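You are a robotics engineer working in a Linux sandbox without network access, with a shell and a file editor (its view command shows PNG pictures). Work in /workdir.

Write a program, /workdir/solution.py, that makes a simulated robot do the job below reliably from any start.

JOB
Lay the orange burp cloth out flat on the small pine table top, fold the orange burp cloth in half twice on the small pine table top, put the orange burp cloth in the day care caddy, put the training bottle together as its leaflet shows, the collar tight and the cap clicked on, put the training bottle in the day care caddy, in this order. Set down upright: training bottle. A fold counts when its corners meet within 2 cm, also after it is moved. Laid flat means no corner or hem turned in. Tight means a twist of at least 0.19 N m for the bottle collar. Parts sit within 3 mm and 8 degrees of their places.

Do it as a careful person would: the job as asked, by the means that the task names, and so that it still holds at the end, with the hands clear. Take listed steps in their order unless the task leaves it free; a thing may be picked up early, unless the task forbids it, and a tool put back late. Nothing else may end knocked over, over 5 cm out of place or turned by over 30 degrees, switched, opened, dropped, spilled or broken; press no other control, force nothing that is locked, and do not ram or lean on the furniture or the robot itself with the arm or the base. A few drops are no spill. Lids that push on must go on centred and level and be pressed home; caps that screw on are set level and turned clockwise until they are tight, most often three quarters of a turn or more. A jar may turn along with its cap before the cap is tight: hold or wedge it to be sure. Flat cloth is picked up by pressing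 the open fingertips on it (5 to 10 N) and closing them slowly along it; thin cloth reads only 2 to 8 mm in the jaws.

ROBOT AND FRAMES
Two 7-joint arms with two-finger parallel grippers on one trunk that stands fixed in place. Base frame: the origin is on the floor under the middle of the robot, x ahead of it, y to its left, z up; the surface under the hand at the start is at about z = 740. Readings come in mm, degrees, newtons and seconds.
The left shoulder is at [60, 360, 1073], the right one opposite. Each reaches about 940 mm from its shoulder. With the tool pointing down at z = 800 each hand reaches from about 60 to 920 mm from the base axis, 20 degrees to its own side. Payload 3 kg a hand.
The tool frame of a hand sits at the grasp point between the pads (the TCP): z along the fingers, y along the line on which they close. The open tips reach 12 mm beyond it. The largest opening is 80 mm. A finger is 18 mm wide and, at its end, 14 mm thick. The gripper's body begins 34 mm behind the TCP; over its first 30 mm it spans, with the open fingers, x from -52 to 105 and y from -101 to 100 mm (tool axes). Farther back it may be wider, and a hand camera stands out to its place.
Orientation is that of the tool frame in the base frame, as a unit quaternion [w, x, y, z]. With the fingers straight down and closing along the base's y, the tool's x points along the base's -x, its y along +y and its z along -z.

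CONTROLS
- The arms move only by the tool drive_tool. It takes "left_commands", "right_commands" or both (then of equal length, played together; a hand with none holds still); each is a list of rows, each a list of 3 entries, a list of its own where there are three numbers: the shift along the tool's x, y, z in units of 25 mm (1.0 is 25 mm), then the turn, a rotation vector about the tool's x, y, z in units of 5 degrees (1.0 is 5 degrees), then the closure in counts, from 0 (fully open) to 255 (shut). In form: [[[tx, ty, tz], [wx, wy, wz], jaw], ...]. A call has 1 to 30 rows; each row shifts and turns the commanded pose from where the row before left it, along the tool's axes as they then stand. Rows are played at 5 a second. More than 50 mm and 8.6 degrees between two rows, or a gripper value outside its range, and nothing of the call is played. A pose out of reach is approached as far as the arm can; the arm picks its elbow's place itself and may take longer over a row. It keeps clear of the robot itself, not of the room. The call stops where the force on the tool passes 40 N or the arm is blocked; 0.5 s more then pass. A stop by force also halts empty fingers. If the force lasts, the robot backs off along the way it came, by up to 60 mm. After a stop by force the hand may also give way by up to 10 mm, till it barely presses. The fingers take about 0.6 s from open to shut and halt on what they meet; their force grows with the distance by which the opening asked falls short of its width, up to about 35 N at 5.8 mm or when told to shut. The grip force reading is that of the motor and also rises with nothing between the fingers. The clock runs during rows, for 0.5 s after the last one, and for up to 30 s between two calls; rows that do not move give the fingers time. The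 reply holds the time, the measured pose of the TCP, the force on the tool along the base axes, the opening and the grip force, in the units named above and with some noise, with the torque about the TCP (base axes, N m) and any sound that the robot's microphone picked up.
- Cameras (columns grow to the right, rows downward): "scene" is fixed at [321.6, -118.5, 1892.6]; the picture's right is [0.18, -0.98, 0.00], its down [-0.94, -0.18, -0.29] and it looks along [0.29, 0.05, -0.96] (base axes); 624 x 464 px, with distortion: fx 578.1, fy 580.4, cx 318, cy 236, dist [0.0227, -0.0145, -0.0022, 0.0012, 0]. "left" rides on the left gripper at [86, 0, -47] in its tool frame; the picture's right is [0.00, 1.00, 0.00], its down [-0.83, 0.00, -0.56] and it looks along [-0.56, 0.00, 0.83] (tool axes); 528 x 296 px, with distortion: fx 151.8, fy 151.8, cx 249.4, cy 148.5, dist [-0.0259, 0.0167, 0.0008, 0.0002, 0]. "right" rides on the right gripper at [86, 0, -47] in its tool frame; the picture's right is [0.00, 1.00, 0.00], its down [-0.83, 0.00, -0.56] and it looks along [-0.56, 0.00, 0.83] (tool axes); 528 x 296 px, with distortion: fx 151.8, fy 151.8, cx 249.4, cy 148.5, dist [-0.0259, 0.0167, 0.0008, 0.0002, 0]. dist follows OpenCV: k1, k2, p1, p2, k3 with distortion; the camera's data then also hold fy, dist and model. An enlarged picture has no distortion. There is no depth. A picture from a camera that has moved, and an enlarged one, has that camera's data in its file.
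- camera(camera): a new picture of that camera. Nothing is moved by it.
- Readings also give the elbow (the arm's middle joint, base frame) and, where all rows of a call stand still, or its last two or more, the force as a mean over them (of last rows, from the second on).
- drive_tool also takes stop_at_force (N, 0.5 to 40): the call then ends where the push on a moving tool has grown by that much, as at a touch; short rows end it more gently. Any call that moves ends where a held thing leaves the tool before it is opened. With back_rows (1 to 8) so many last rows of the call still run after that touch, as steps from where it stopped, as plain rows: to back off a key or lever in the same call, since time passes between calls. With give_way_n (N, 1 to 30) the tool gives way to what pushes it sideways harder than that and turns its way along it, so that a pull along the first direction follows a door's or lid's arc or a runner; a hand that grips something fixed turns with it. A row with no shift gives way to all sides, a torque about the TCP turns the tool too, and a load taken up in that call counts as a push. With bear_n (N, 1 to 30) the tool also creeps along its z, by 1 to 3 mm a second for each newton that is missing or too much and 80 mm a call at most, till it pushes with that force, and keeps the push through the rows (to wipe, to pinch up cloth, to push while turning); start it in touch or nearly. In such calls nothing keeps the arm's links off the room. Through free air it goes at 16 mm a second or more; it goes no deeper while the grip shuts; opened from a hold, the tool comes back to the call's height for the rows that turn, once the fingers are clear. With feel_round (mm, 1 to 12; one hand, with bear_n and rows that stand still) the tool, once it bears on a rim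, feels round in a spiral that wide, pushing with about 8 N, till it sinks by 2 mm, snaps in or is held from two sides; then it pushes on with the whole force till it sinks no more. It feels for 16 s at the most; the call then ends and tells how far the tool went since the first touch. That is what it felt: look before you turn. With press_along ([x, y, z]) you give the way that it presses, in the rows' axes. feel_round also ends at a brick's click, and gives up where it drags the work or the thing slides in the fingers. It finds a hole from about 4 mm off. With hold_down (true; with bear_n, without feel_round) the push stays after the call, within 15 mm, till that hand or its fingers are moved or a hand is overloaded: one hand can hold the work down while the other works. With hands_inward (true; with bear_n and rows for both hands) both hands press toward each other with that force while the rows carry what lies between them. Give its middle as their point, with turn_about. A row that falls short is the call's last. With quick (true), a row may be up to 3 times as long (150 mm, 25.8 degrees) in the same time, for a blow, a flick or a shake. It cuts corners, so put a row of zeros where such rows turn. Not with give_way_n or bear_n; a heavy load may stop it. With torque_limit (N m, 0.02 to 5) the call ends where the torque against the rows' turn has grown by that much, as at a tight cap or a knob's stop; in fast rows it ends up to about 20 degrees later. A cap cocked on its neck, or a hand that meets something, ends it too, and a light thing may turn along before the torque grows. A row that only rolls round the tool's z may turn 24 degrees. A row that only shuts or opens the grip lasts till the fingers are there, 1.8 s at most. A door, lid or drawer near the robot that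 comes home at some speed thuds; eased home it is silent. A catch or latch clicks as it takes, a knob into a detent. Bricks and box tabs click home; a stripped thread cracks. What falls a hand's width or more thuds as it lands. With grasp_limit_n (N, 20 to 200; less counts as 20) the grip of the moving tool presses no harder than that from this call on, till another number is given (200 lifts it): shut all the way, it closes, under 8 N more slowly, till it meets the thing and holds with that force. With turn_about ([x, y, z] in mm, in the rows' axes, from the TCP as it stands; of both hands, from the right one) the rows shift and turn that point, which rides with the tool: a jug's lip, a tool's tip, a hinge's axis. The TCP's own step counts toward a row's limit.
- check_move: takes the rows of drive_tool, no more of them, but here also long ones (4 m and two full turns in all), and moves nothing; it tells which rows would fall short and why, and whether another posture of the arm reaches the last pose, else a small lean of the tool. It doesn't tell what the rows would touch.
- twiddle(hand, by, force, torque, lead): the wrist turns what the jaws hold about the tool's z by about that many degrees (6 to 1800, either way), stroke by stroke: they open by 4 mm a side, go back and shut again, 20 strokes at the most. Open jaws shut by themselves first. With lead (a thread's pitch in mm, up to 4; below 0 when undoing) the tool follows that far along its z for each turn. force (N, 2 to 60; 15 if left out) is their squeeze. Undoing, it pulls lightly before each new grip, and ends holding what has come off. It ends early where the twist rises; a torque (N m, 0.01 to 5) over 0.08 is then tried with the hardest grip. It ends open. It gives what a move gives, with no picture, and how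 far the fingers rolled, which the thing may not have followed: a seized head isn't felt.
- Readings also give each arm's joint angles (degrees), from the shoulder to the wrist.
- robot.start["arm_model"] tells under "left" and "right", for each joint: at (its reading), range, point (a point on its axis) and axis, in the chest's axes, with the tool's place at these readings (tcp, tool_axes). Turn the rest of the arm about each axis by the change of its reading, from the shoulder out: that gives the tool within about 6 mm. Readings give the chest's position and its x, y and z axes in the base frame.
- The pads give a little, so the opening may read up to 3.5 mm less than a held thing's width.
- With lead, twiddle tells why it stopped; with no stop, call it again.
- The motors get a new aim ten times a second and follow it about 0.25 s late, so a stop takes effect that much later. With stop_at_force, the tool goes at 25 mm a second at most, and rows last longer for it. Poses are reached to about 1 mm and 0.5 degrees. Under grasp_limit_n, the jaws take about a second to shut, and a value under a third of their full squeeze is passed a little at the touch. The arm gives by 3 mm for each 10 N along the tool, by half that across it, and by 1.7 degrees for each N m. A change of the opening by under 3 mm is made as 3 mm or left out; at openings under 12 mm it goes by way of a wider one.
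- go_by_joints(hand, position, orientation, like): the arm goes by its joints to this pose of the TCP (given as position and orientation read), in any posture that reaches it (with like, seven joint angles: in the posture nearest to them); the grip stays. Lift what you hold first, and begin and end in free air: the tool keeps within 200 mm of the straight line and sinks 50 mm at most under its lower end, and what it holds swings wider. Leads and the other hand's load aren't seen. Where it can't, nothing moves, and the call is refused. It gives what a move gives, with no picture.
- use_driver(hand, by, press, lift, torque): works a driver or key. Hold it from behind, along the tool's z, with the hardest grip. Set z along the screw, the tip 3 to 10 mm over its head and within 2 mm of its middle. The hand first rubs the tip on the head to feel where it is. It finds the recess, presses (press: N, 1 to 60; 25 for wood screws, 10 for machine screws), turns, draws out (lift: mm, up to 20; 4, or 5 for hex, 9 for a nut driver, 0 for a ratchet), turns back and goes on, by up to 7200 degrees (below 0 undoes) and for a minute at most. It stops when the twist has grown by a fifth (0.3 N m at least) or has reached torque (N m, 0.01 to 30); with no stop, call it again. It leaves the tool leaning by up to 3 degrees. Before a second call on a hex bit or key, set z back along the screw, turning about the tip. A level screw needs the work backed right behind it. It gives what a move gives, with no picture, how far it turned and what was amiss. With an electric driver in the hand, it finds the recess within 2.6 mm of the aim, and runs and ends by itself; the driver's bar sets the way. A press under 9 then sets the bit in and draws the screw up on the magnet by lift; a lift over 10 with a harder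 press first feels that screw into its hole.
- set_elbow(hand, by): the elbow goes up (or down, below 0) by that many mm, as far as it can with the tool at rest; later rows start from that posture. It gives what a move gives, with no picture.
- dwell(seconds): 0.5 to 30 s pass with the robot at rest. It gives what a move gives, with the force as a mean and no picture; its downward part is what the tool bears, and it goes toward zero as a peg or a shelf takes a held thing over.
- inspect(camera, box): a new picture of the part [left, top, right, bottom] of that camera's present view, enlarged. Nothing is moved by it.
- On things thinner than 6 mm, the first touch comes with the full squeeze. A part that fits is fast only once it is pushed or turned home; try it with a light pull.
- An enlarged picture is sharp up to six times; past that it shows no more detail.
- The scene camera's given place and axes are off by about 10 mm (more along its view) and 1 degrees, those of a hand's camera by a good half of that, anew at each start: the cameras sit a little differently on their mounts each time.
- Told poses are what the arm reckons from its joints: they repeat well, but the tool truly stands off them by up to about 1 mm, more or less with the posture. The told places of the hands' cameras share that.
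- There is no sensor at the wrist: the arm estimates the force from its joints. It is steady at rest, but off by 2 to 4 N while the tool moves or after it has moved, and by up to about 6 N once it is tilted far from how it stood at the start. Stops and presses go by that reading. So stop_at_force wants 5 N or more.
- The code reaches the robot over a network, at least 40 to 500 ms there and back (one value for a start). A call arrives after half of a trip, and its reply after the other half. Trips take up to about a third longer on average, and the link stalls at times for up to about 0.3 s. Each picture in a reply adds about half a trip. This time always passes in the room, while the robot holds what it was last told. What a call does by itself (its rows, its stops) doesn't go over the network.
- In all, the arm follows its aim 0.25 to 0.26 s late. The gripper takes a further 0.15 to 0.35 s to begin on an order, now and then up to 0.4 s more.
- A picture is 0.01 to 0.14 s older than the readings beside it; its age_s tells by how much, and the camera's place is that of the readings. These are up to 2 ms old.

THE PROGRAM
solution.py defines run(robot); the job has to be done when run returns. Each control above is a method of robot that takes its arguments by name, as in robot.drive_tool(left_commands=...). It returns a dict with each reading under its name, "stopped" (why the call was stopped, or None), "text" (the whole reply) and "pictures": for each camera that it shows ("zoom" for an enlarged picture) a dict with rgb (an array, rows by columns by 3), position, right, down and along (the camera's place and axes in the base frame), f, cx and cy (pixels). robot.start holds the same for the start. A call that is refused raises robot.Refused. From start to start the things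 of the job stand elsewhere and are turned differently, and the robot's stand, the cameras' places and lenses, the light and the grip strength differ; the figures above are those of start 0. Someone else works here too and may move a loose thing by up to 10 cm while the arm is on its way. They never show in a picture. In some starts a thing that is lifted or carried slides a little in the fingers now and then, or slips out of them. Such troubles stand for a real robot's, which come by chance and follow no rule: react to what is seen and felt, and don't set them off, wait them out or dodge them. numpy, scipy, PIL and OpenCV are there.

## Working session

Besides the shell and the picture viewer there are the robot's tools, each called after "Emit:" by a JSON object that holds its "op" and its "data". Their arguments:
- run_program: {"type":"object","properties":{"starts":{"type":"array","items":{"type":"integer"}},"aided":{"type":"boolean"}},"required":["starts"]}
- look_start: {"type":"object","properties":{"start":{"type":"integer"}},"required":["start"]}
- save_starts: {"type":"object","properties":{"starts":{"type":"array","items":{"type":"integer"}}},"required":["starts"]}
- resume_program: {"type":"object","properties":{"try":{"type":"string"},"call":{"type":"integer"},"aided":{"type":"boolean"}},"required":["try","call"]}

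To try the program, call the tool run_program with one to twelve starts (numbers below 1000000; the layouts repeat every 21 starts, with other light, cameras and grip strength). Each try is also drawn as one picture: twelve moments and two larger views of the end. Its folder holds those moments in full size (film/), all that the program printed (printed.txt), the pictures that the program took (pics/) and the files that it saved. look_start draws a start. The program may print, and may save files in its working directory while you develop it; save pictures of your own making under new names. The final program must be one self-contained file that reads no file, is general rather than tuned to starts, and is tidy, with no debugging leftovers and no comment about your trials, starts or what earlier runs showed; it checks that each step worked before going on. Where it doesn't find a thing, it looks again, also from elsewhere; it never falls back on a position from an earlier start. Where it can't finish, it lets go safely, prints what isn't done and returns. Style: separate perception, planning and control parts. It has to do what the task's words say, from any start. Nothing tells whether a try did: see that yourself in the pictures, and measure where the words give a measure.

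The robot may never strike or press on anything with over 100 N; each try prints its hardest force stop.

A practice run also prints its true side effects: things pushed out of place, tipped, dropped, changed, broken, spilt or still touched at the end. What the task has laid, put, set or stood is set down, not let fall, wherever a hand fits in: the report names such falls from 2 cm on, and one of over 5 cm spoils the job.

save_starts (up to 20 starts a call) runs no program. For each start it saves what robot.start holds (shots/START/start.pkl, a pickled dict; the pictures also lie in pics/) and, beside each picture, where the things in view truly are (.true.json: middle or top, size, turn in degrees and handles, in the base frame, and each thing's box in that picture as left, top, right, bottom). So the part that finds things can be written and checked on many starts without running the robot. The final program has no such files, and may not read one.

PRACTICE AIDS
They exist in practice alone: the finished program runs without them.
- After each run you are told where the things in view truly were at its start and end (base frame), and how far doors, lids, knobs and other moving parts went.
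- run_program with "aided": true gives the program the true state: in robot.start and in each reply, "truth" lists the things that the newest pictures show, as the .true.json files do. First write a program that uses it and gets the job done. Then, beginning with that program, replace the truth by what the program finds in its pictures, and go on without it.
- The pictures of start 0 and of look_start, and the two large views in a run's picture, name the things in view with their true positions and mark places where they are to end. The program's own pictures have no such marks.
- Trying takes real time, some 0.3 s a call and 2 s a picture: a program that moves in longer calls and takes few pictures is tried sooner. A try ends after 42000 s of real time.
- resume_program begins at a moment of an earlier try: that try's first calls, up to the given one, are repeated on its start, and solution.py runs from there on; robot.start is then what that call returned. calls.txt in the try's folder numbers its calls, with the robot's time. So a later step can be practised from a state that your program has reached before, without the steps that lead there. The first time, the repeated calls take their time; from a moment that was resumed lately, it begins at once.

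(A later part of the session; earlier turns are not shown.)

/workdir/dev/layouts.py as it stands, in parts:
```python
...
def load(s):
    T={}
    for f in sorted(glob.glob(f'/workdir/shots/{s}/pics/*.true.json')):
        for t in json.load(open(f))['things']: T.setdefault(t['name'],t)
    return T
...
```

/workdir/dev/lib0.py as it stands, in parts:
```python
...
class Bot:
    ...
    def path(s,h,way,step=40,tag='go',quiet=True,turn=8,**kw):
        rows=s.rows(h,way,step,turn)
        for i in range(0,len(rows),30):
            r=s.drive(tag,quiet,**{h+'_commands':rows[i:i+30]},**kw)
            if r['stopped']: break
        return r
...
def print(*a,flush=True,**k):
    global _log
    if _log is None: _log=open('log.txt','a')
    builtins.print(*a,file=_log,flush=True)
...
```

```bash
cd /workdir; cat dev/lib0.py; cat dev/layouts.py dev/mont.py dev/last.sh; python3 -c "
import sys; sys.path.insert(0,'dev')
import layouts
for s in range(21):
    T=layouts.load(s); c=T['small pine table top']['top']
    print(s,[round(v) for v in c[:2]],' '.join('%s(%d,%d)'%(n.split()[-1][:3],T[n]['centre'][0]-c[0],T[n]['centre'][1]-c[1]) for n in ('training bottle','name band','handle ring','air vent','bottle nipple','bottle collar','travel cap') if n in T), [ (n[:8],[round(v) for v in (t.get('centre') or t.get('top'))[:2]]) for n,t in T.items() if 'leaflet' in n or 'cloth' in n])
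"
```

```text
import numpy as np, cv2, time, pickle
from scipy.spatial.transform import Rotation as Rot
np.set_printoptions(precision=2,suppress=True,linewidth=200)
def down(yaw=0.0,pitch=0.0):
    R0=np.diag([-1.,1,-1])
    return Rot.from_euler('z',yaw,degrees=True).as_matrix()@Rot.from_euler('y',-pitch,degrees=True).as_matrix()@R0
def jaw(w): return float(np.clip(255*(1-w/80.0),0,255))
def project(pic,P):
    P=np.atleast_2d(P)-pic['position']
    x=P@pic['right'];y=P@pic['down'];z=P@pic['along']
    x=x/z;y=y/z
    if 'dist' in pic:
        k1,k2,p1,p2,k3=pic['dist'];r=x*x+y*y;g=1+k1*r+k2*r*r+k3*r**3
        x,y=x*g+2*p1*x*y+p2*(r+2*x*x),y*g+p1*(r+2*y*y)+2*p2*x*y
    return np.stack([pic['f']*x+pic['cx'],pic.get('fy',pic['f'])*y+pic['cy']],1)
class Bot:
    def __init__(s,robot):
        s.r=robot;s.last=dict(robot.start);s.jaw={h:(0 if s.last[h+'_width']>79 else 255) for h in('left','right')};s.truth={};s.upd(robot.start);s.t0=time.time()
    def upd(s,r):
        s.last.update(r)
        for t in r.get('truth',[]) or []: s.truth[t['name']]=t
        return r
    def pose(s,h):
        q=s.last[h+'_orientation'];return np.array(s.last[h+'_position'],float),Rot.from_quat([q[1],q[2],q[3],q[0]]).as_matrix()
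    def rows(s,h,way,step=40,turn=8,n=None):
        p,R=s.pose(h);rows=[]
        for P,Q in way:
            P=p if P is None else np.array(P,float);Q=R if Q is None else Q
            w=Rot.from_matrix(R.T@Q).as_rotvec()
            k=n or max(1,int(np.ceil(np.linalg.norm(P-p)/step)),int(np.ceil(np.degrees(np.linalg.norm(w))/turn)))
            d=(P-p)/k;dR=Rot.from_rotvec(w/k).as_matrix()
            for i in range(k):
                rows.append([(R.T@d/25).tolist(),(np.degrees(w/k)/5).tolist(),s.jaw[h]]);R=R@dR
            p=P
        return rows
    def drive(s,tag='',quiet=False,**kw):
        r=s.upd(s.r.drive_tool(**kw))
        if not quiet or r['stopped']:
            for h in('left','right'):
                if h+'_commands' in kw: s.show(h,tag,r)
        return r
    def show(s,h,tag,r):
        extra=[l for l in r['text'].split('\n') if not l.startswith(('left_','right_','time','chest','left joints','right joints'))]
        print(f"[{r.get('time')} /{time.time()-s.t0:.0f}] {tag} {h} p={r[h+'_position']} F={r[h+'_force']} T={r[h+'_ft_torque']} w={r[h+'_width']} g={r[h+'_grasp_force']} {extra or ''}",flush=True)
    def go(s,h,P=None,Q=None,step=40,tag='go',quiet=True,turn=8,**kw):
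        return s.path(h,[(P,Q)],step,tag,quiet,turn,**kw)
    def path(s,h,way,step=40,tag='go',quiet=True,turn=8,**kw):
        rows=s.rows(h,way,step,turn)
        for i in range(0,len(rows),30):
            r=s.drive(tag,quiet,**{h+'_commands':rows[i:i+30]},**kw)
            if r['stopped']: break
        return r
    def rel(s,h,d,step=40,**kw): return s.go(h,s.pose(h)[0]+np.array(d,float),None,step,**kw)
    def grip(s,h,w,n=2,**kw):
        s.jaw[h]=jaw(w);return s.drive('grip',**{h+'_commands':[[[0,0,0],[0,0,0],s.jaw[h]]]*n},**kw)
    def both(s,L,R,step=40,tag='both',quiet=True,**kw):
        for (a,b) in zip(L,R):
            n=max(len(s.rows('left',[a],step)),len(s.rows('right',[b],step)))
            l=s.rows('left',[a],n=n);r=s.rows('right',[b],n=n)
            for i in range(0,n,30):
                o=s.drive(tag,quiet,left_commands=l[i:i+30],right_commands=r[i:i+30],**kw)
                if o['stopped']: return o
        return o
    def cam(s,c):
        r=s.upd(s.r.camera(camera=c));return r['pictures'][c]
    def zoom(s,c,box):
        r=s.upd(s.r.inspect(camera=c,box=[int(round(b)) for b in box]));return r['pictures']['zoom']
    def zoom_at(s,c,pic,P,half):
        u,v=project(pic,P)[0];z=(np.array(P)-pic['position'])@pic['along'];H,W=pic['rgb'].shape[:2]
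        hv=pic['f']*half/z;hu=hv*W/H
        return s.zoom(c,[max(0,u-hu),max(0,v-hv),min(W,u+hu),min(H,v+hv)])
    def tell(s,*names):
        for n in names:
            t=s.truth.get(n);print('   TRUTH',{k:v for k,v in t.items() if k not in('box','corners')} if t else (n,None),flush=True)
    def cloth(s):
        t=s.truth['orange burp cloth'];c=np.array(t['own_corners'])
        print('   CLOTH',c.astype(int).tolist(),'top',t['top_z'],'open',t['lies_open'],'sides',np.linalg.norm(c-np.roll(c,-1,0),axis=1).round(),'diag',np.linalg.norm(c[:2]-c[2:],axis=1).round(),{k:v for k,v in t.items() if k not in('own_corners','corners','top_z','lies_open','name','centre','box')},flush=True);return c
def unit(v): v=np.array(v,float);return v/np.linalg.norm(v)
def _multi(s,ways,jaws=None,tag='multi',quiet=True,**kw):
    """ways: hand -> list of (P,R), one per row"""
    rows={}
    for h,way in ways.items():
        p,R=s.pose(h);out=[]
        for i,(P,Q) in enumerate(way):
            P=p if P is None else np.array(P,float);Q=R if Q is None else Q
            if jaws is not None: s.jaw[h]=jaw(jaws[i])
            out.append([(R.T@(P-p)/25).tolist(),(np.degrees(Rot.from_matrix(R.T@Q).as_rotvec())/5).tolist(),s.jaw[h]]);p,R=P,Q
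        rows[h]=out
    n=len(out)
    for i in range(0,n,30):
        r=s.drive(tag,quiet,**{h+'_commands':v[i:i+30] for h,v in rows.items()},**kw)
        if r['stopped']: break
    return r
Bot.multi=_multi
import builtins
_log=None
def print(*a,flush=True,**k):
    global _log
    if _log is None: _log=open('log.txt','a')
    builtins.print(*a,file=_log,flush=True)
def _show(s,h,tag,r):
    extra=[l[:70] for l in r['text'].split('\n') if not l.startswith(('left_','right_','time','chest','left joints','right joints','stops so far'))]
    print(f"[{r.get('time')}/{time.time()-s.t0:.0f}] {tag} {h} {r[h+'_position']} F={r[h+'_force']} w={r[h+'_width']} g={r[h+'_grasp_force']} {extra or ''}")
Bot.show=_show
def _touch(s,hs,z0,extra=2.5):
    for h in hs:
        s.go(h,[*s.pose(h)[0][:2],z0],None,15)
        s.drive('touch',**{h+'_commands':[[[0,0,1.5/25],[0,0,0],s.jaw[h]]]*16},stop_at_force=5)
    s.drive('press',**{h+'_commands':[[[0,0,extra/25],[0,0,0],s.jaw[h]]]+[[[0,0,0],[0,0,0],s.jaw[h]]]*2 for h in hs})
Bot.touch=_touch
def _pinch(s,hs,W,z0=760,extra=2.5,dw=8):
    s.touch(hs,z0,extra)
    ws=list(np.arange(W-dw,9,-dw))+[0]
    for w in ws:
        for h in hs: s.jaw[h]=jaw(w)
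        s.drive('shut%d'%w,quiet=w>0,**{h+'_commands':[[[0,0,0],[0,0,0],s.jaw[h]]] for h in hs})
Bot.pinch=_pinch
def _pinch2(s,hs,W,F=7,dw=4,z0=760):
    for h in hs:
        s.go(h,[*s.pose(h)[0][:2],z0],None,10)
        s.drive('touch',**{h+'_commands':[[[0,0,1.5/25],[0,0,0],s.jaw[h]]]*20},stop_at_force=5)
    s.multi({h:[(None,None)]*3 for h in hs},bear_n=F,quiet=False)
    ws=list(np.arange(W-dw,5,-dw))+[0]
    for k in range(3):
        r=s.multi({h:[(None,None)]*len(ws) for h in hs},ws,quiet=False,bear_n=F)
        if not r['stopped']: break
        w=max(s.last[h+'_width'] for h in hs); ws=[x for x in ws if x<w-3] or [0]
Bot.pinch2=_pinch2
SH={'left':np.array([60,360,1073.]),'right':np.array([60,-360,1073.])}
def stretch(h,P,R):
    z=R[:,2];w=np.array(P)-207*z-SH[h];r=w-(w@z)*z
    return np.linalg.norm(w-88*unit(r))
def lean(h,Ps,R,lim=703):
    far=max(Ps,key=lambda P:stretch(h,P,R)); r=unit([*(np.array(far)-SH[h])[:2],0]); ax=np.cross(r,[0,0,1])
    for a in range(0,26):
        Q=Rot.from_rotvec(np.radians(a)*ax).as_matrix()@R
        if all(stretch(h,P,Q)<lim for P in Ps): break
    print('lean',a); return Q
def _drag(s,moves,z0=765,up=120,F=5):
    """moves: hand->(from,to,yaw)"""
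    hs=list(moves)
    for h in hs: s.jaw[h]=255
    for z in (900,790): s.many({h:([*moves[h][0],z],down(moves[h][2])) for h in hs})
    s.touch(hs,z0,1.5)
    p={h:s.pose(h)[0] for h in hs}; n=int(max(3,max(np.linalg.norm(moves[h][1]-p[h][:2]) for h in hs)/6))
    s.multi({h:[(p[h]+(np.array([*moves[h][1],p[h][2]])-p[h])*(i+1)/n,None) for i in range(n)] for h in hs},quiet=False,bear_n=F)
    s.many({h:(s.pose(h)[0]+[0,0,up],None) for h in hs})
def _many(s,goal,step=40,**kw):
    if len(goal)==2: return s.both([goal['left']],[goal['right']],step,**kw)
    for h,(P,Q) in goal.items(): return s.go(h,P,Q,step,**kw)
Bot.drag=_drag;Bot.many=_many
def lay(top,dirn,L,z1,brush=60,n=16,run=1.15):
    """from hanging: list of points; top = TCP at which the hem just touches"""
    d=np.array([*dirn,0.]);top=np.array(top,float);H=top[2]-z1
    W=[top+[0,0,12]+d*0]+[top+[0,0,12]+(d*brush-[0,0,24])*(i+1)/5 for i in range(5)]
    a=W[-1]; H=a[2]-z1
    return W+[a+(d*H*run-np.array([0,0,H]))*(i+1)/n for i in range(n)]
def _pinch3(s,hs,W,F=12,w1=34,up=1.5,dw=9,z0=762):
    for h in hs:
        s.go(h,[*s.pose(h)[0][:2],z0],None,10)
        s.drive('touch',quiet=True,**{h+'_commands':[[[0,0,1.5/25],[0,0,0],s.jaw[h]]]*20},stop_at_force=5)
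    s.multi({h:[(None,None)]*3 for h in hs},bear_n=F,quiet=False)
    ws=list(np.linspace(W,w1,int(round((W-w1)/dw))+1)[1:])
    for k in range(3):
        r=s.multi({h:[(None,None)]*len(ws) for h in hs},ws,quiet=False,bear_n=F)
        if not r['stopped']: break
        w=max(s.last[h+'_width'] for h in hs); ws=[x for x in ws if x<w-3]
        if not ws: break
    z={h:s.pose(h)[0][2] for h in hs}
    for k in range(8):
        need={h:(0.6*F if k==0 else z[h]+up-s.pose(h)[0][2]) for h in hs}
        need={h:d for h,d in need.items() if d>0.4}
        if not need: break
        s.drive('ease',**{h+'_commands':[[[0,0,-d/25],[0,0,0],s.jaw[h]]] for h,d in need.items()})
    for k in range(3):
        r=s.multi({h:[(None,None)]*2 for h in hs},[0,0],quiet=False)
        if not r['stopped']: break
Bot.pinch3=_pinch3
def tip(R,d,deg):
    """lean the hand forward along horizontal d (fingers trail)"""
    return Rot.from_rotvec(np.radians(deg)*np.cross([0,0,1],[*d,0])).as_matrix()@R
import json,glob,numpy as np
def load(s):
    T={}
    for f in sorted(glob.glob(f'/workdir/shots/{s}/pics/*.true.json')):
        for t in json.load(open(f))['things']: T.setdefault(t['name'],t)
    return T
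if __name__=='__main__':
  for s in range(21):
    T=load(s); c=np.array(T['small pine table top']['top'][:2])
    cl=np.array(T['orange burp cloth']['own_corners'])[:,:2]
    P=' '.join(f"{n.split()[-1][:4]}({T[n]['centre'][0]-c[0]:.0f},{T[n]['centre'][1]-c[1]:.0f})" for n in ['training bottle','name band','handle ring','air vent','bottle nipple','bottle collar','travel cap','bottle leaflet'] if n in T)
    print(s,c.astype(int),'c0',(cl[0]-c).astype(int),'c2',(cl[2]-c).astype(int),'r0=%d'%np.hypot(*(cl[0]+[17,22]-[60,-360])),P, T.get('bottle leaflet',{}).get('yaw'))
import sys,cv2,numpy as np,os
def mont(files,out,cols,scale=1.0):
    ims=[]
    for f in files:
        im=cv2.imread(f)
        if scale!=1: im=cv2.resize(im,None,fx=scale,fy=scale,interpolation=cv2.INTER_AREA if scale<1 else cv2.INTER_CUBIC)
        cv2.putText(im,os.path.basename(f)[:-4][-18:],(3,14),0,0.45,(0,255,255),1); ims.append(im)
    h=max(i.shape[0] for i in ims); w=max(i.shape[1] for i in ims)
    rows=(len(ims)+cols-1)//cols
    M=np.zeros((rows*h,cols*w,3),np.uint8)
    for k,i in enumerate(ims): M[k//cols*h:k//cols*h+i.shape[0],k%cols*w:k%cols*w+i.shape[1]]=i
    cv2.imwrite(out,M,[cv2.IMWRITE_JPEG_QUALITY,92])
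if __name__=='__main__':
    mont(sys.argv[4:],sys.argv[1],int(sys.argv[2]),float(sys.argv[3]))
#!/bin/bash
# last.sh nruns npics scale
cd /workdir; date +%T; R=$(ls -d runs/* | tail -$1); for r in $(for r in $R; do basename $r | cut -c1-3; done | uniq); do grep "^$r" dev/results.txt | cut -c4-; done
python3 dev/mont.py view/a.jpg ${C:-$2} ${3:-0.5} $(for r in $R; do ls $r/pics/*${G:-zoom}.png | tail -$2; done)
0 [710, -82] bot(-122,200) ban(30,204) rin(-252,254) ven(-292,421) nip(-143,378) col(-51,315) cap(119,361) [('orange b', [529, -68])]
1 [760, -82] bot(-116,205) ban(61,293) rin(-320,378) ven(-204,269) nip(-296,258) col(-199,381) cap(-48,379) [('orange b', [664, -87]), ('bottle l', [953, -76])]
2 [810, -32] bot(-79,316) ban(-31,206) rin(-312,304) ven(-124,419) nip(12,324) col(-175,208) cap(-265,442) [('orange b', [690, 0])]
3 [710, -133] bot(46,453) ban(-17,195) rin(-288,238) ven(-169,392) nip(-131,186) col(-102,296) cap(-9,350) [('orange b', [606, -146])]
4 [760, -32] bot(82,336) ban(3,198) rin(-118,360) ven(-278,339) nip(-320,197) col(-102,202) cap(-14,364) [('orange b', [623, -40])]
5 [610, -82] bot(-121,375) ban(7,151) rin(-264,280) ven(-262,403) nip(-134,256) col(88,372) cap(85,287) [('orange b', [485, -97]), ('bottle l', [849, 17])]
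6 [710, -83] bot(-72,381) ban(49,293) rin(-255,255) ven(-233,400) nip(-73,260) col(32,460) cap(31,166) [('orange b', [548, -111])]
7 [710, -82] bot(-91,315) ban(61,121) rin(-246,362) ven(-123,394) nip(-268,238) col(70,370) cap(-28,398) [('orange b', [543, -96]), ('bottle l', [941, -113])]
8 [810, -132] bot(-18,384) ban(-94,241) rin(-302,291) ven(-257,413) nip(-197,260) col(-164,343) cap(5,264) [('orange b', [720, -158])]
9 [760, -33] bot(-109,252) ban(20,266) rin(-276,330) ven(-217,216) nip(-191,375) col(-93,376) cap(102,401) [('orange b', [661, -59]), ('bottle l', [953, -88])]
10 [610, -83] bot(-180,229) ban(-47,306) rin(-279,300) ven(-56,396) nip(45,156) col(-182,347) cap(190,273) [('orange b', [418, -59])]
11 [610, -82] bot(-286,457) ban(5,166) rin(-290,307) ven(-196,349) nip(-124,251) col(-120,353) cap(20,337) [('orange b', [462, -102]), ('bottle l', [813, -128])]
12 [710, -133] bot(-151,258) ban(76,197) rin(-274,268) ven(-79,415) nip(-206,370) col(159,345) cap(-31,218) [('orange b', [585, -121])]
13 [710, -33] bot(-141,297) ban(-58,188) rin(-252,338) ven(56,300) nip(-217,208) col(-110,401) cap(53,377) [('orange b', [556, -44])]
14 [710, -83] bot(136,358) ban(-146,225) rin(-253,343) ven(-167,302) nip(-299,215) col(18,201) cap(25,368) [('orange b', [629, -56])]
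15 [760, -82] bot(-139,313) ban(14,193) rin(-273,367) ven(-287,228) nip(-152,230) col(-124,405) cap(47,313) [('orange b', [606, -102])]
16 [710, -82] bot(-68,224) ban(68,183) rin(-235,322) ven(-246,428) nip(-234,227) col(-120,351) cap(43,392) [('orange b', [563, -112]), ('bottle l', [947, -118])]
17 [710, -33] bot(-88,247) ban(32,266) rin(-319,410) ven(-299,285) nip(166,282) col(-199,234) cap(-139,408) [('orange b', [599, -58]), ('bottle l', [899, -71])]
18 [610, -82] bot(-69,293) ban(155,346) rin(-302,371) ven(-195,229) nip(32,245) col(-295,240) cap(183,248) [('orange b', [413, -72]), ('bottle l', [794, -157])]
19 [710, -82] bot(-182,272) ban(-56,177) rin(-312,281) ven(-217,424) nip(-87,291) col(-102,380) cap(55,441) [('orange b', [588, -46])]
20 [660, -132] bot(-130,246) ban(-24,434) rin(-249,305) ven(-196,460) nip(-125,355) col(-20,325) cap(136,384) [('orange b', [495, -149]), ('bottle l', [848, -186])]
```

```bash
cd /workdir; sed -n '1,/def run2/p' dev/f2.py | head -90; grep -n "def scoop" -A16 dev/f2.py; cat dev/clothx.py | head -120
```

```text
from clothx import *
import json
def pop():
    q=json.load(open('/workdir/dev/queue.json')); json.dump(q[1:],open('/workdir/dev/queue.json','w')); return q[0]
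def res(*a):
    import os
    builtins.print(os.path.basename(os.getcwd())[:3],*a,file=open('/workdir/dev/results.txt','a'))
def gather(b,h,W,F,w1,dw=9,z0=764):
    b.go(h,[*b.pose(h)[0][:2],z0],None,10)
    b.drive('touch',quiet=True,**{h+'_commands':[[[0,0,1.5/25],[0,0,0],b.jaw[h]]]*20},stop_at_force=5)
    b.multi({h:[(None,None)]*3},bear_n=F,quiet=False)
    ws=list(np.linspace(W,w1,int(round((W-w1)/dw))+1)[1:])
    for k in range(3):
        r=b.multi({h:[(None,None)]*len(ws)},ws,quiet=False,bear_n=F)
        if not r['stopped']: break
        ws=[x for x in ws if x<b.last[h+'_width']-3]
        if not ws: break
def ease(b,h,F,up):
    z=b.pose(h)[0][2]
    for k in range(8):
        d=0.6*F+up if k==0 else z+up-b.pose(h)[0][2]
        if d<0.5: break
        b.drive('ease',quiet=True,**{h+'_commands':[[[0,0,-d/25],[0,0,0],b.jaw[h]]]})
def shut(b,h,w0,dw=12):
    ws=list(np.arange(w0-dw,5,-dw))+[0,0]
    for k in range(3):
        r=b.multi({h:[(None,None)]*len(ws)},ws,quiet=False)
        if not r['stopped']: break
        ws=[0,0]
def rel(c,c0):
    return ' '.join('%d,%d'%tuple(d) for d in c-c0)
def spread(c): return int(max(np.linalg.norm(a-b) for a in c for b in c))
def run(robot):
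    o=dict(dx=70,W=78,F=12,w1=36,up=10,bias=0,path=[(-150,185),(-150,165),(-100,140),(50,35),(100,15)],regrip=0); o.update(e:=pop())
    x=X(robot); b=x.b; h='right'; c=c0=x.snap(); b.jaw={'left':255,'right':255}
    v=unit(c[2]+c[3]-c[0]-c[1]); u=np.array([v[1],-v[0]]); yaw=np.degrees(np.arctan2(u[1],u[0]))
    P=c.mean(0)+o['dx']*u-o['bias']*v; b.jaw[h]=jaw(o['W'])
    for z in (850,785): b.go(h,[*P,z],down(yaw),25)
    gather(b,h,o['W'],o['F'],o['w1']); ease(b,h,o['F'],o['up'])
    res(e); c=x.snap([*P,760],80); res('  gather',rel(c,c0))
    w=o['w1']
    if o['regrip']:
        b.grip(h,o['regrip'],n=1,quiet=True); c=x.snap([*P,760],80); res('  opened',rel(c,c0)); w=o['regrip']
    shut(b,h,w); c=x.snap([*P,760],80); res('  shut',b.last[h+'_width'],rel(c,c0))
    p0=np.array([*P,753])
    b.go(h,p0+[0,0,195],None,12,quiet=False); c=x.snap(hf=150); C=np.array(b.truth['orange burp cloth']['own_corners']); res('  hang',b.last[h+'_width'],(C-C.mean(0)).round().astype(int).tolist(),C.mean(0).round())
    last=(0,195)
    for p in o['path']:
        n=int(max(2,np.hypot(p[0]-last[0],p[1]-last[1])/12))
        b.multi({h:[(p0+[*((q:=np.array(last)+(np.array(p)-last)*(i+1)/n)[0]*v),q[1]],down(yaw)) for i in range(n)]}); last=p
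    b.grip(h,20,n=1,quiet=True); b.rel(h,[*(40*v),12],6); b.rel(h,[0,0,150],30); c=x.snap([*(P+[0,30]),750],130)
    res('  final',spread(c),rel(c,c.mean(0)))
def C3(x,tag,**k):
    x.snap(**k); t=x.b.truth['orange burp cloth']; C=np.array(t['own_corners']); res(tag,spread(C),C.round().astype(int).tolist(),'top',t['top_z']); return C[:,:2]
def sweep(b,p0,d,pts,step=12):
    for s,z in pts: b.many({h:(p0[h]+[*(s*d),z],None) for h in p0},step)
def foldH1(x,c,bias=0,W=48,side=18,F=11,sg=-1):
    b=x.b; v=unit(c[2]+c[3]-c[0]-c[1]); u=np.array([v[1],-v[0]]); yaw=np.degrees(np.arctan2(u[1],u[0])); d=sg*v
    P={'left':(c[0]+c[3])/2+side*u-bias*d,'right':(c[1]+c[2])/2-side*u-bias*d}
    b.jaw={h:jaw(W) for h in P}
    b.go('left',[*(P['left']+[0,300]),950],down(yaw)); b.go('right',[*P['right'],900],down(yaw))
    for z in (900,775): b.many({h:([*P[h],z],down(yaw)) for h in P},25); res('elbows',b.last['left_elbow'],b.last['right_elbow'],b.last['stopped'])
    b.pinch2(['left','right'],W,F=F,dw=8)
    p0={h:b.pose(h)[0]*[1,1,0]+[0,0,753] for h in P}
    sweep(b,p0,d,[(0,215)],16); C3(x,'  hang1')
    sweep(b,p0,d,[(-130,215)],25); sweep(b,p0,d,[(-130,190),(-90,168),(75,35),(110,11)])
    b.multi({h:[(None,None)] for h in P},[14])
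    b.many({h:(b.pose(h)[0]+[*(30*d),8],None) for h in P},6)
    b.many({h:(b.pose(h)[0]+[0,0,150],None) for h in P},30)
    b.go('left',[620,300,1200],down(90))
    return C3(x,'  fold1')
def foldH2(x,c,dy=93,W=78,F=12,w1=36,up=10,bias=0,sg1=-1,sg=1):
    b=x.b; h='right'; u=unit(c[1]+c[2]-c[0]-c[3]); v=np.array([-u[1],u[0]]); yaw=np.degrees(np.arctan2(u[1],u[0]))-90; d=sg*u
    P=c.mean(0)+dy*sg1*v-bias*d; b.jaw[h]=jaw(W)
    for z in (850,785): b.go(h,[*P,z],down(yaw),25)
    gather(b,h,W,F,w1); ease(b,h,F,up); res('  gather',rel(x.snap([*P,760],90),c))
    shut(b,h,w1); res('  shut',b.last[h+'_width'],rel(x.snap([*P,760],90),c))
    p0={h:np.array([*P,753])}
    sweep(b,p0,d,[(0,170)]); C3(x,'  hang2',hf=140)
    sweep(b,p0,d,[(-100,170)],25); sweep(b,p0,d,[(-100,140),(-65,120),(45,40),(80,18)])
    b.grip(h,20,n=1,quiet=True); b.rel(h,[*(40*d),12],6); b.rel(h,[0,0,150],30)
    return C3(x,'  fold2',hf=140)
def run2(robot):
306:def scoop(b,xe,y,phi,path,W=80):
307-    h='right'; b.jaw[h]=jaw(W)
308-    b.go(h,*at([xe+path[0][0],y,820],phi,W)); b.go(h,*at([xe+path[0][0],y,740],phi,W),20); b.cam(h); b.path(h,[at([xe+dx,y,z],phi,W) for dx,z in path],7,quiet=False)
309-    T=np.array([xe+path[-1][0],y,path[-1][1]]); ws=list(np.linspace(W,0,9)[1:])
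310-    b.multi({h:[at(T,phi,w) for w in [W]*2+ws]},ws+[0,0]); return T
311-def run13(robot):
312-    o=dict(du=58,phi=25,phi1=0,H=52,H2=35,z1=12,short=22,op=50,fw=48,over=18,carry=1,over2=35,path=[(-36,723),(-26,716),(-9,711),(-6,735),(-3,744),(3,745)]); o.update(e:=pop()); res(e)
313-    x=X(robot); b=x.b; h='right'; c=x.snap(); b.jaw={'left':255,'right':0}; xe=405
314-    P=c.mean(0)+[-100,62]; slide(b,h,P,0,[(P+[25,0],0),(P+[xe-o['over']-c[2:,0].mean(),0],0)],step=4); c=x.snap(); res('  overhang',xe-c[2:,0],np.array(b.truth['orange burp cloth']['own_corners'])[2:,2])
315-    A=(c[2]+c[3])/2; B=(c[0]+c[1])/2; phi=o['phi']
316-    def C(tag,**k):
317-        x.snap(**k); t=b.truth['orange burp cloth']; C=np.array(t['own_corners']); tip=b.pose(h)[0]+12*b.pose(h)[1][:,2]
318-        res('  ',tag,'w',b.last['right_width'],'c2,c3-tip',(C[2:]-tip).round().astype(int).tolist(),'c0 moved',(C[0,:2]-c[0]).round(),'top',t['top_z']); return C
319-    T=scoop(b,xe,A[1]+o['du'],phi,o['path']); C('grip',P=T,hf=70)
320-    E=np.array([B[0]-o['short'],B[1]+o['du']+3,744+o['z1']]); H=o['H']
321-    pts=[[*T,phi],[*(T+[15,0,H*.6]),phi*.4],[*(T+[60,0,H]),-8],[*(T+[130,0,H]),-15],[*(E+[-50,0,o['H2']-o['z1']]),o['phi1']],[*E,o['phi1']]]
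322-    def go(p): b.multi({h:[at(q[:3],q[3]) for q in poly(p,16)]})
from lib0 import *
class X:
    def __init__(s,robot,at=(610,-60,790)):
        s.b=Bot(robot); s.sc=s.b.cam('scene'); s.at=at
    def snap(s,P=None,hf=170):
        s.b.zoom_at('scene',s.sc,s.at if P is None else P,hf); t=s.b.truth['orange burp cloth']; c=np.array(t['own_corners'])
        print('   C',c.astype(int).tolist(),'top',t['top_z'],t['lies_open'],'gaps',[int(np.linalg.norm(c[i]-c[j])) for i,j in ((0,1),(3,2),(0,3),(1,2),(0,2),(1,3))]); return c[:,:2]
    def fold1(s,c,W=42,side=45,bias=4,F=7,z1=764,wipe=30):
        b=s.b
        u=unit(c[1]-c[0]+c[2]-c[3]); v=np.array([-u[1],u[0]]); yaw=np.degrees(np.arctan2(u[1],u[0]))
        P={'right':(c[1]+c[0])/2+side*v-bias*u,'left':(c[2]+c[3])/2-side*v-bias*u}; Y={'right':yaw-90,'left':yaw+90}
        b.jaw={'left':jaw(W),'right':jaw(W)}
        for z in (900,775): b.both([([*P['left'],z],down(Y['left']))],[([*P['right'],z],down(Y['right']))],step=25)
        b.pinch2(['left','right'],W,F=F,dw=6)
        p0={h:b.pose(h)[0] for h in P}; L=136-W/2
        b.many({h:(p0[h]+[0,0,L+15],None) for h in P},14)
        way={h:lay(p0[h]+[*(-100*u),L],u,L,z1) for h in P}
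        b.many({h:(way[h][0]+[0,0,5],None) for h in P},20)
        b.multi({h:[(q,down(Y[h])) for q in way[h]] for h in P},quiet=False)
        b.multi({h:[(None,None)]*1 for h in P},[14])
        b.many({h:(b.pose(h)[0]+[*(wipe*u),8],None) for h in P},6)
        b.many({h:(b.pose(h)[0]+[0,0,150],None) for h in P},30); return s.snap()
    def fold2(s,c,W=78,dx=75,F=12,bias=0,z1=768,**kw):
        b=s.b; h='right'
        v=unit(c[2]+c[3]-c[0]-c[1]); u=np.array([v[1],-v[0]]); yaw=np.degrees(np.arctan2(u[1],u[0]))
        P=c.mean(0)+dx*u-bias*v; b.jaw[h]=jaw(W)
        for z in (900,785): b.go(h,[*P,z],down(yaw),25)
        b.pinch3([h],W,F=F,**kw); s.snap([*P,760],55)
        p0=b.pose(h)[0]; L=186-24
        b.go(h,p0+[0,0,L*.4],None,12,quiet=False); s.snap()
        b.go(h,p0+[0,0,L+25],None,12,quiet=False); s.snap()
        way=lay(p0+[*(-130*v),L+10],v,L,z1,run=1.1)
        b.go(h,way[0]+[0,0,5],None,20)
        for a,z in ((0,12),(12,22)):
            b.multi({h:[(q,down(yaw)) for q in way[a:z]]}); s.snap()
        b.grip(h,20,n=1,quiet=True); b.rel(h,[*(40*v),12],6); b.rel(h,[0,0,150],30); c=s.snap()
        s.snap([*c.mean(0),745],70); return c
```

```bash
cd /workdir; cat > dev/sheet.py <<'E'
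import pickle,sys,cv2,numpy as np
def sheet(ims,out,cols,scale=1.0,labels=None):
    ims=[np.dstack([i]*3) if i.ndim==2 else i for i in ims]
    ims=[cv2.resize(np.ascontiguousarray(np.nan_to_num(i).clip(0,255).astype(np.uint8)),None,fx=scale,fy=scale,interpolation=cv2.INTER_AREA if scale<1 else cv2.INTER_CUBIC) for i in ims]
    h=max(i.shape[0] for i in ims)+2; w=max(i.shape[1] for i in ims)+2; rows=(len(ims)+cols-1)//cols
    M=np.zeros((rows*h,cols*w,3),np.uint8)
    for k,i in enumerate(ims):
        if labels: cv2.putText(i,str(labels[k]),(3,12),0,0.42,(255,255,0),1)
        M[k//cols*h:k//cols*h+i.shape[0],k%cols*w:k%cols*w+i.shape[1]]=i
    cv2.imwrite(out,M[...,::-1],[cv2.IMWRITE_JPEG_QUALITY,92])
def data(s): return pickle.load(open(f'/workdir/data/{s}.pkl','rb'))
STARTS=[102,105,106,107,108,109,110,114,116,118,119,121,122,125,134]
E
cd dev; python3 -c "
from sheet import *
D=data(110); P=D['pics']; ks=['cal0left','cal1left','cal2left','cal3left','cal4left','cal0right','cal1right','cal2right','cal3right','cal4right','caddy','cloth']
print({k:P[k]['rgb'].shape for k in P})
sheet([P[k]['rgb'] for k in ks],'../view/a.jpg',3,1,ks)"
```

```text
{'cal0left': (296, 528, 3), 'cal0right': (296, 528, 3), 'cal1left': (296, 528, 3), 'cal1right': (296, 528, 3), 'cal2left': (296, 528, 3), 'cal2right': (296, 528, 3), 'cal3left': (296, 528, 3), 'cal3right': (296, 528, 3), 'cal4left': (296, 528, 3), 'cal4right': (296, 528, 3), 'caddy': (296, 528, 3), 'caddyz': (296, 528, 3), 'cloth': (296, 528, 3), 'clothz': (296, 528, 3), 'parts0': (296, 528, 3), 'partsz0': (296, 528, 3), 'parts1': (296, 528, 3), 'partsz1': (296, 528, 3), 'training bottle': (296, 528, 3), 'name band': (296, 528, 3), 'handle ring': (296, 528, 3), 'air vent': (296, 528, 3), 'bottle nipple': (296, 528, 3), 'bottle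 collar': (296, 528, 3), 'travel cap': (296, 528, 3)}
```

View /workdir/view/a.jpg

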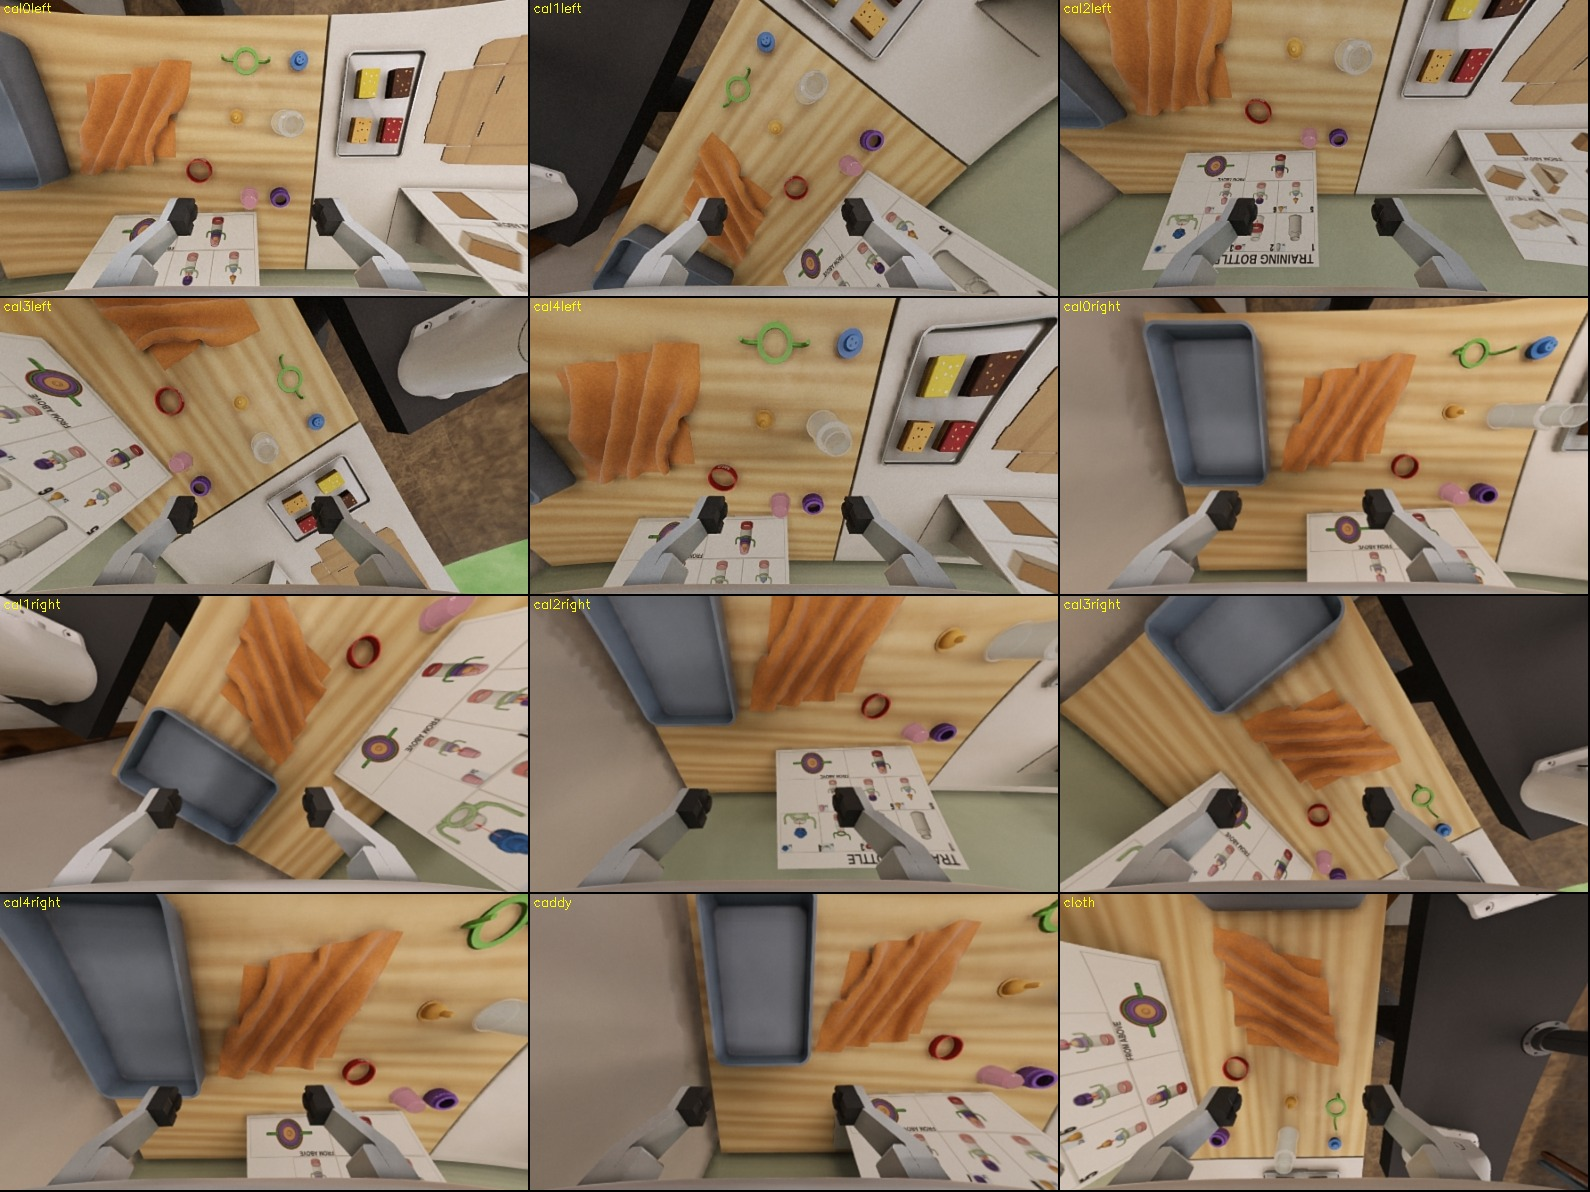

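```bash
cd /workdir/dev; python3 -c "
from sheet import *
ks=['training bottle','name band','handle ring','air vent','bottle nipple','bottle collar','travel cap']
ims=[]
for s in (110,105,121):
    P=data(s)['pics']; ims+=[P[k]['rgb'][:,110:420] for k in ks]
sheet(ims,'../view/a.jpg',7,0.75)"
```

```text
(no output)
```

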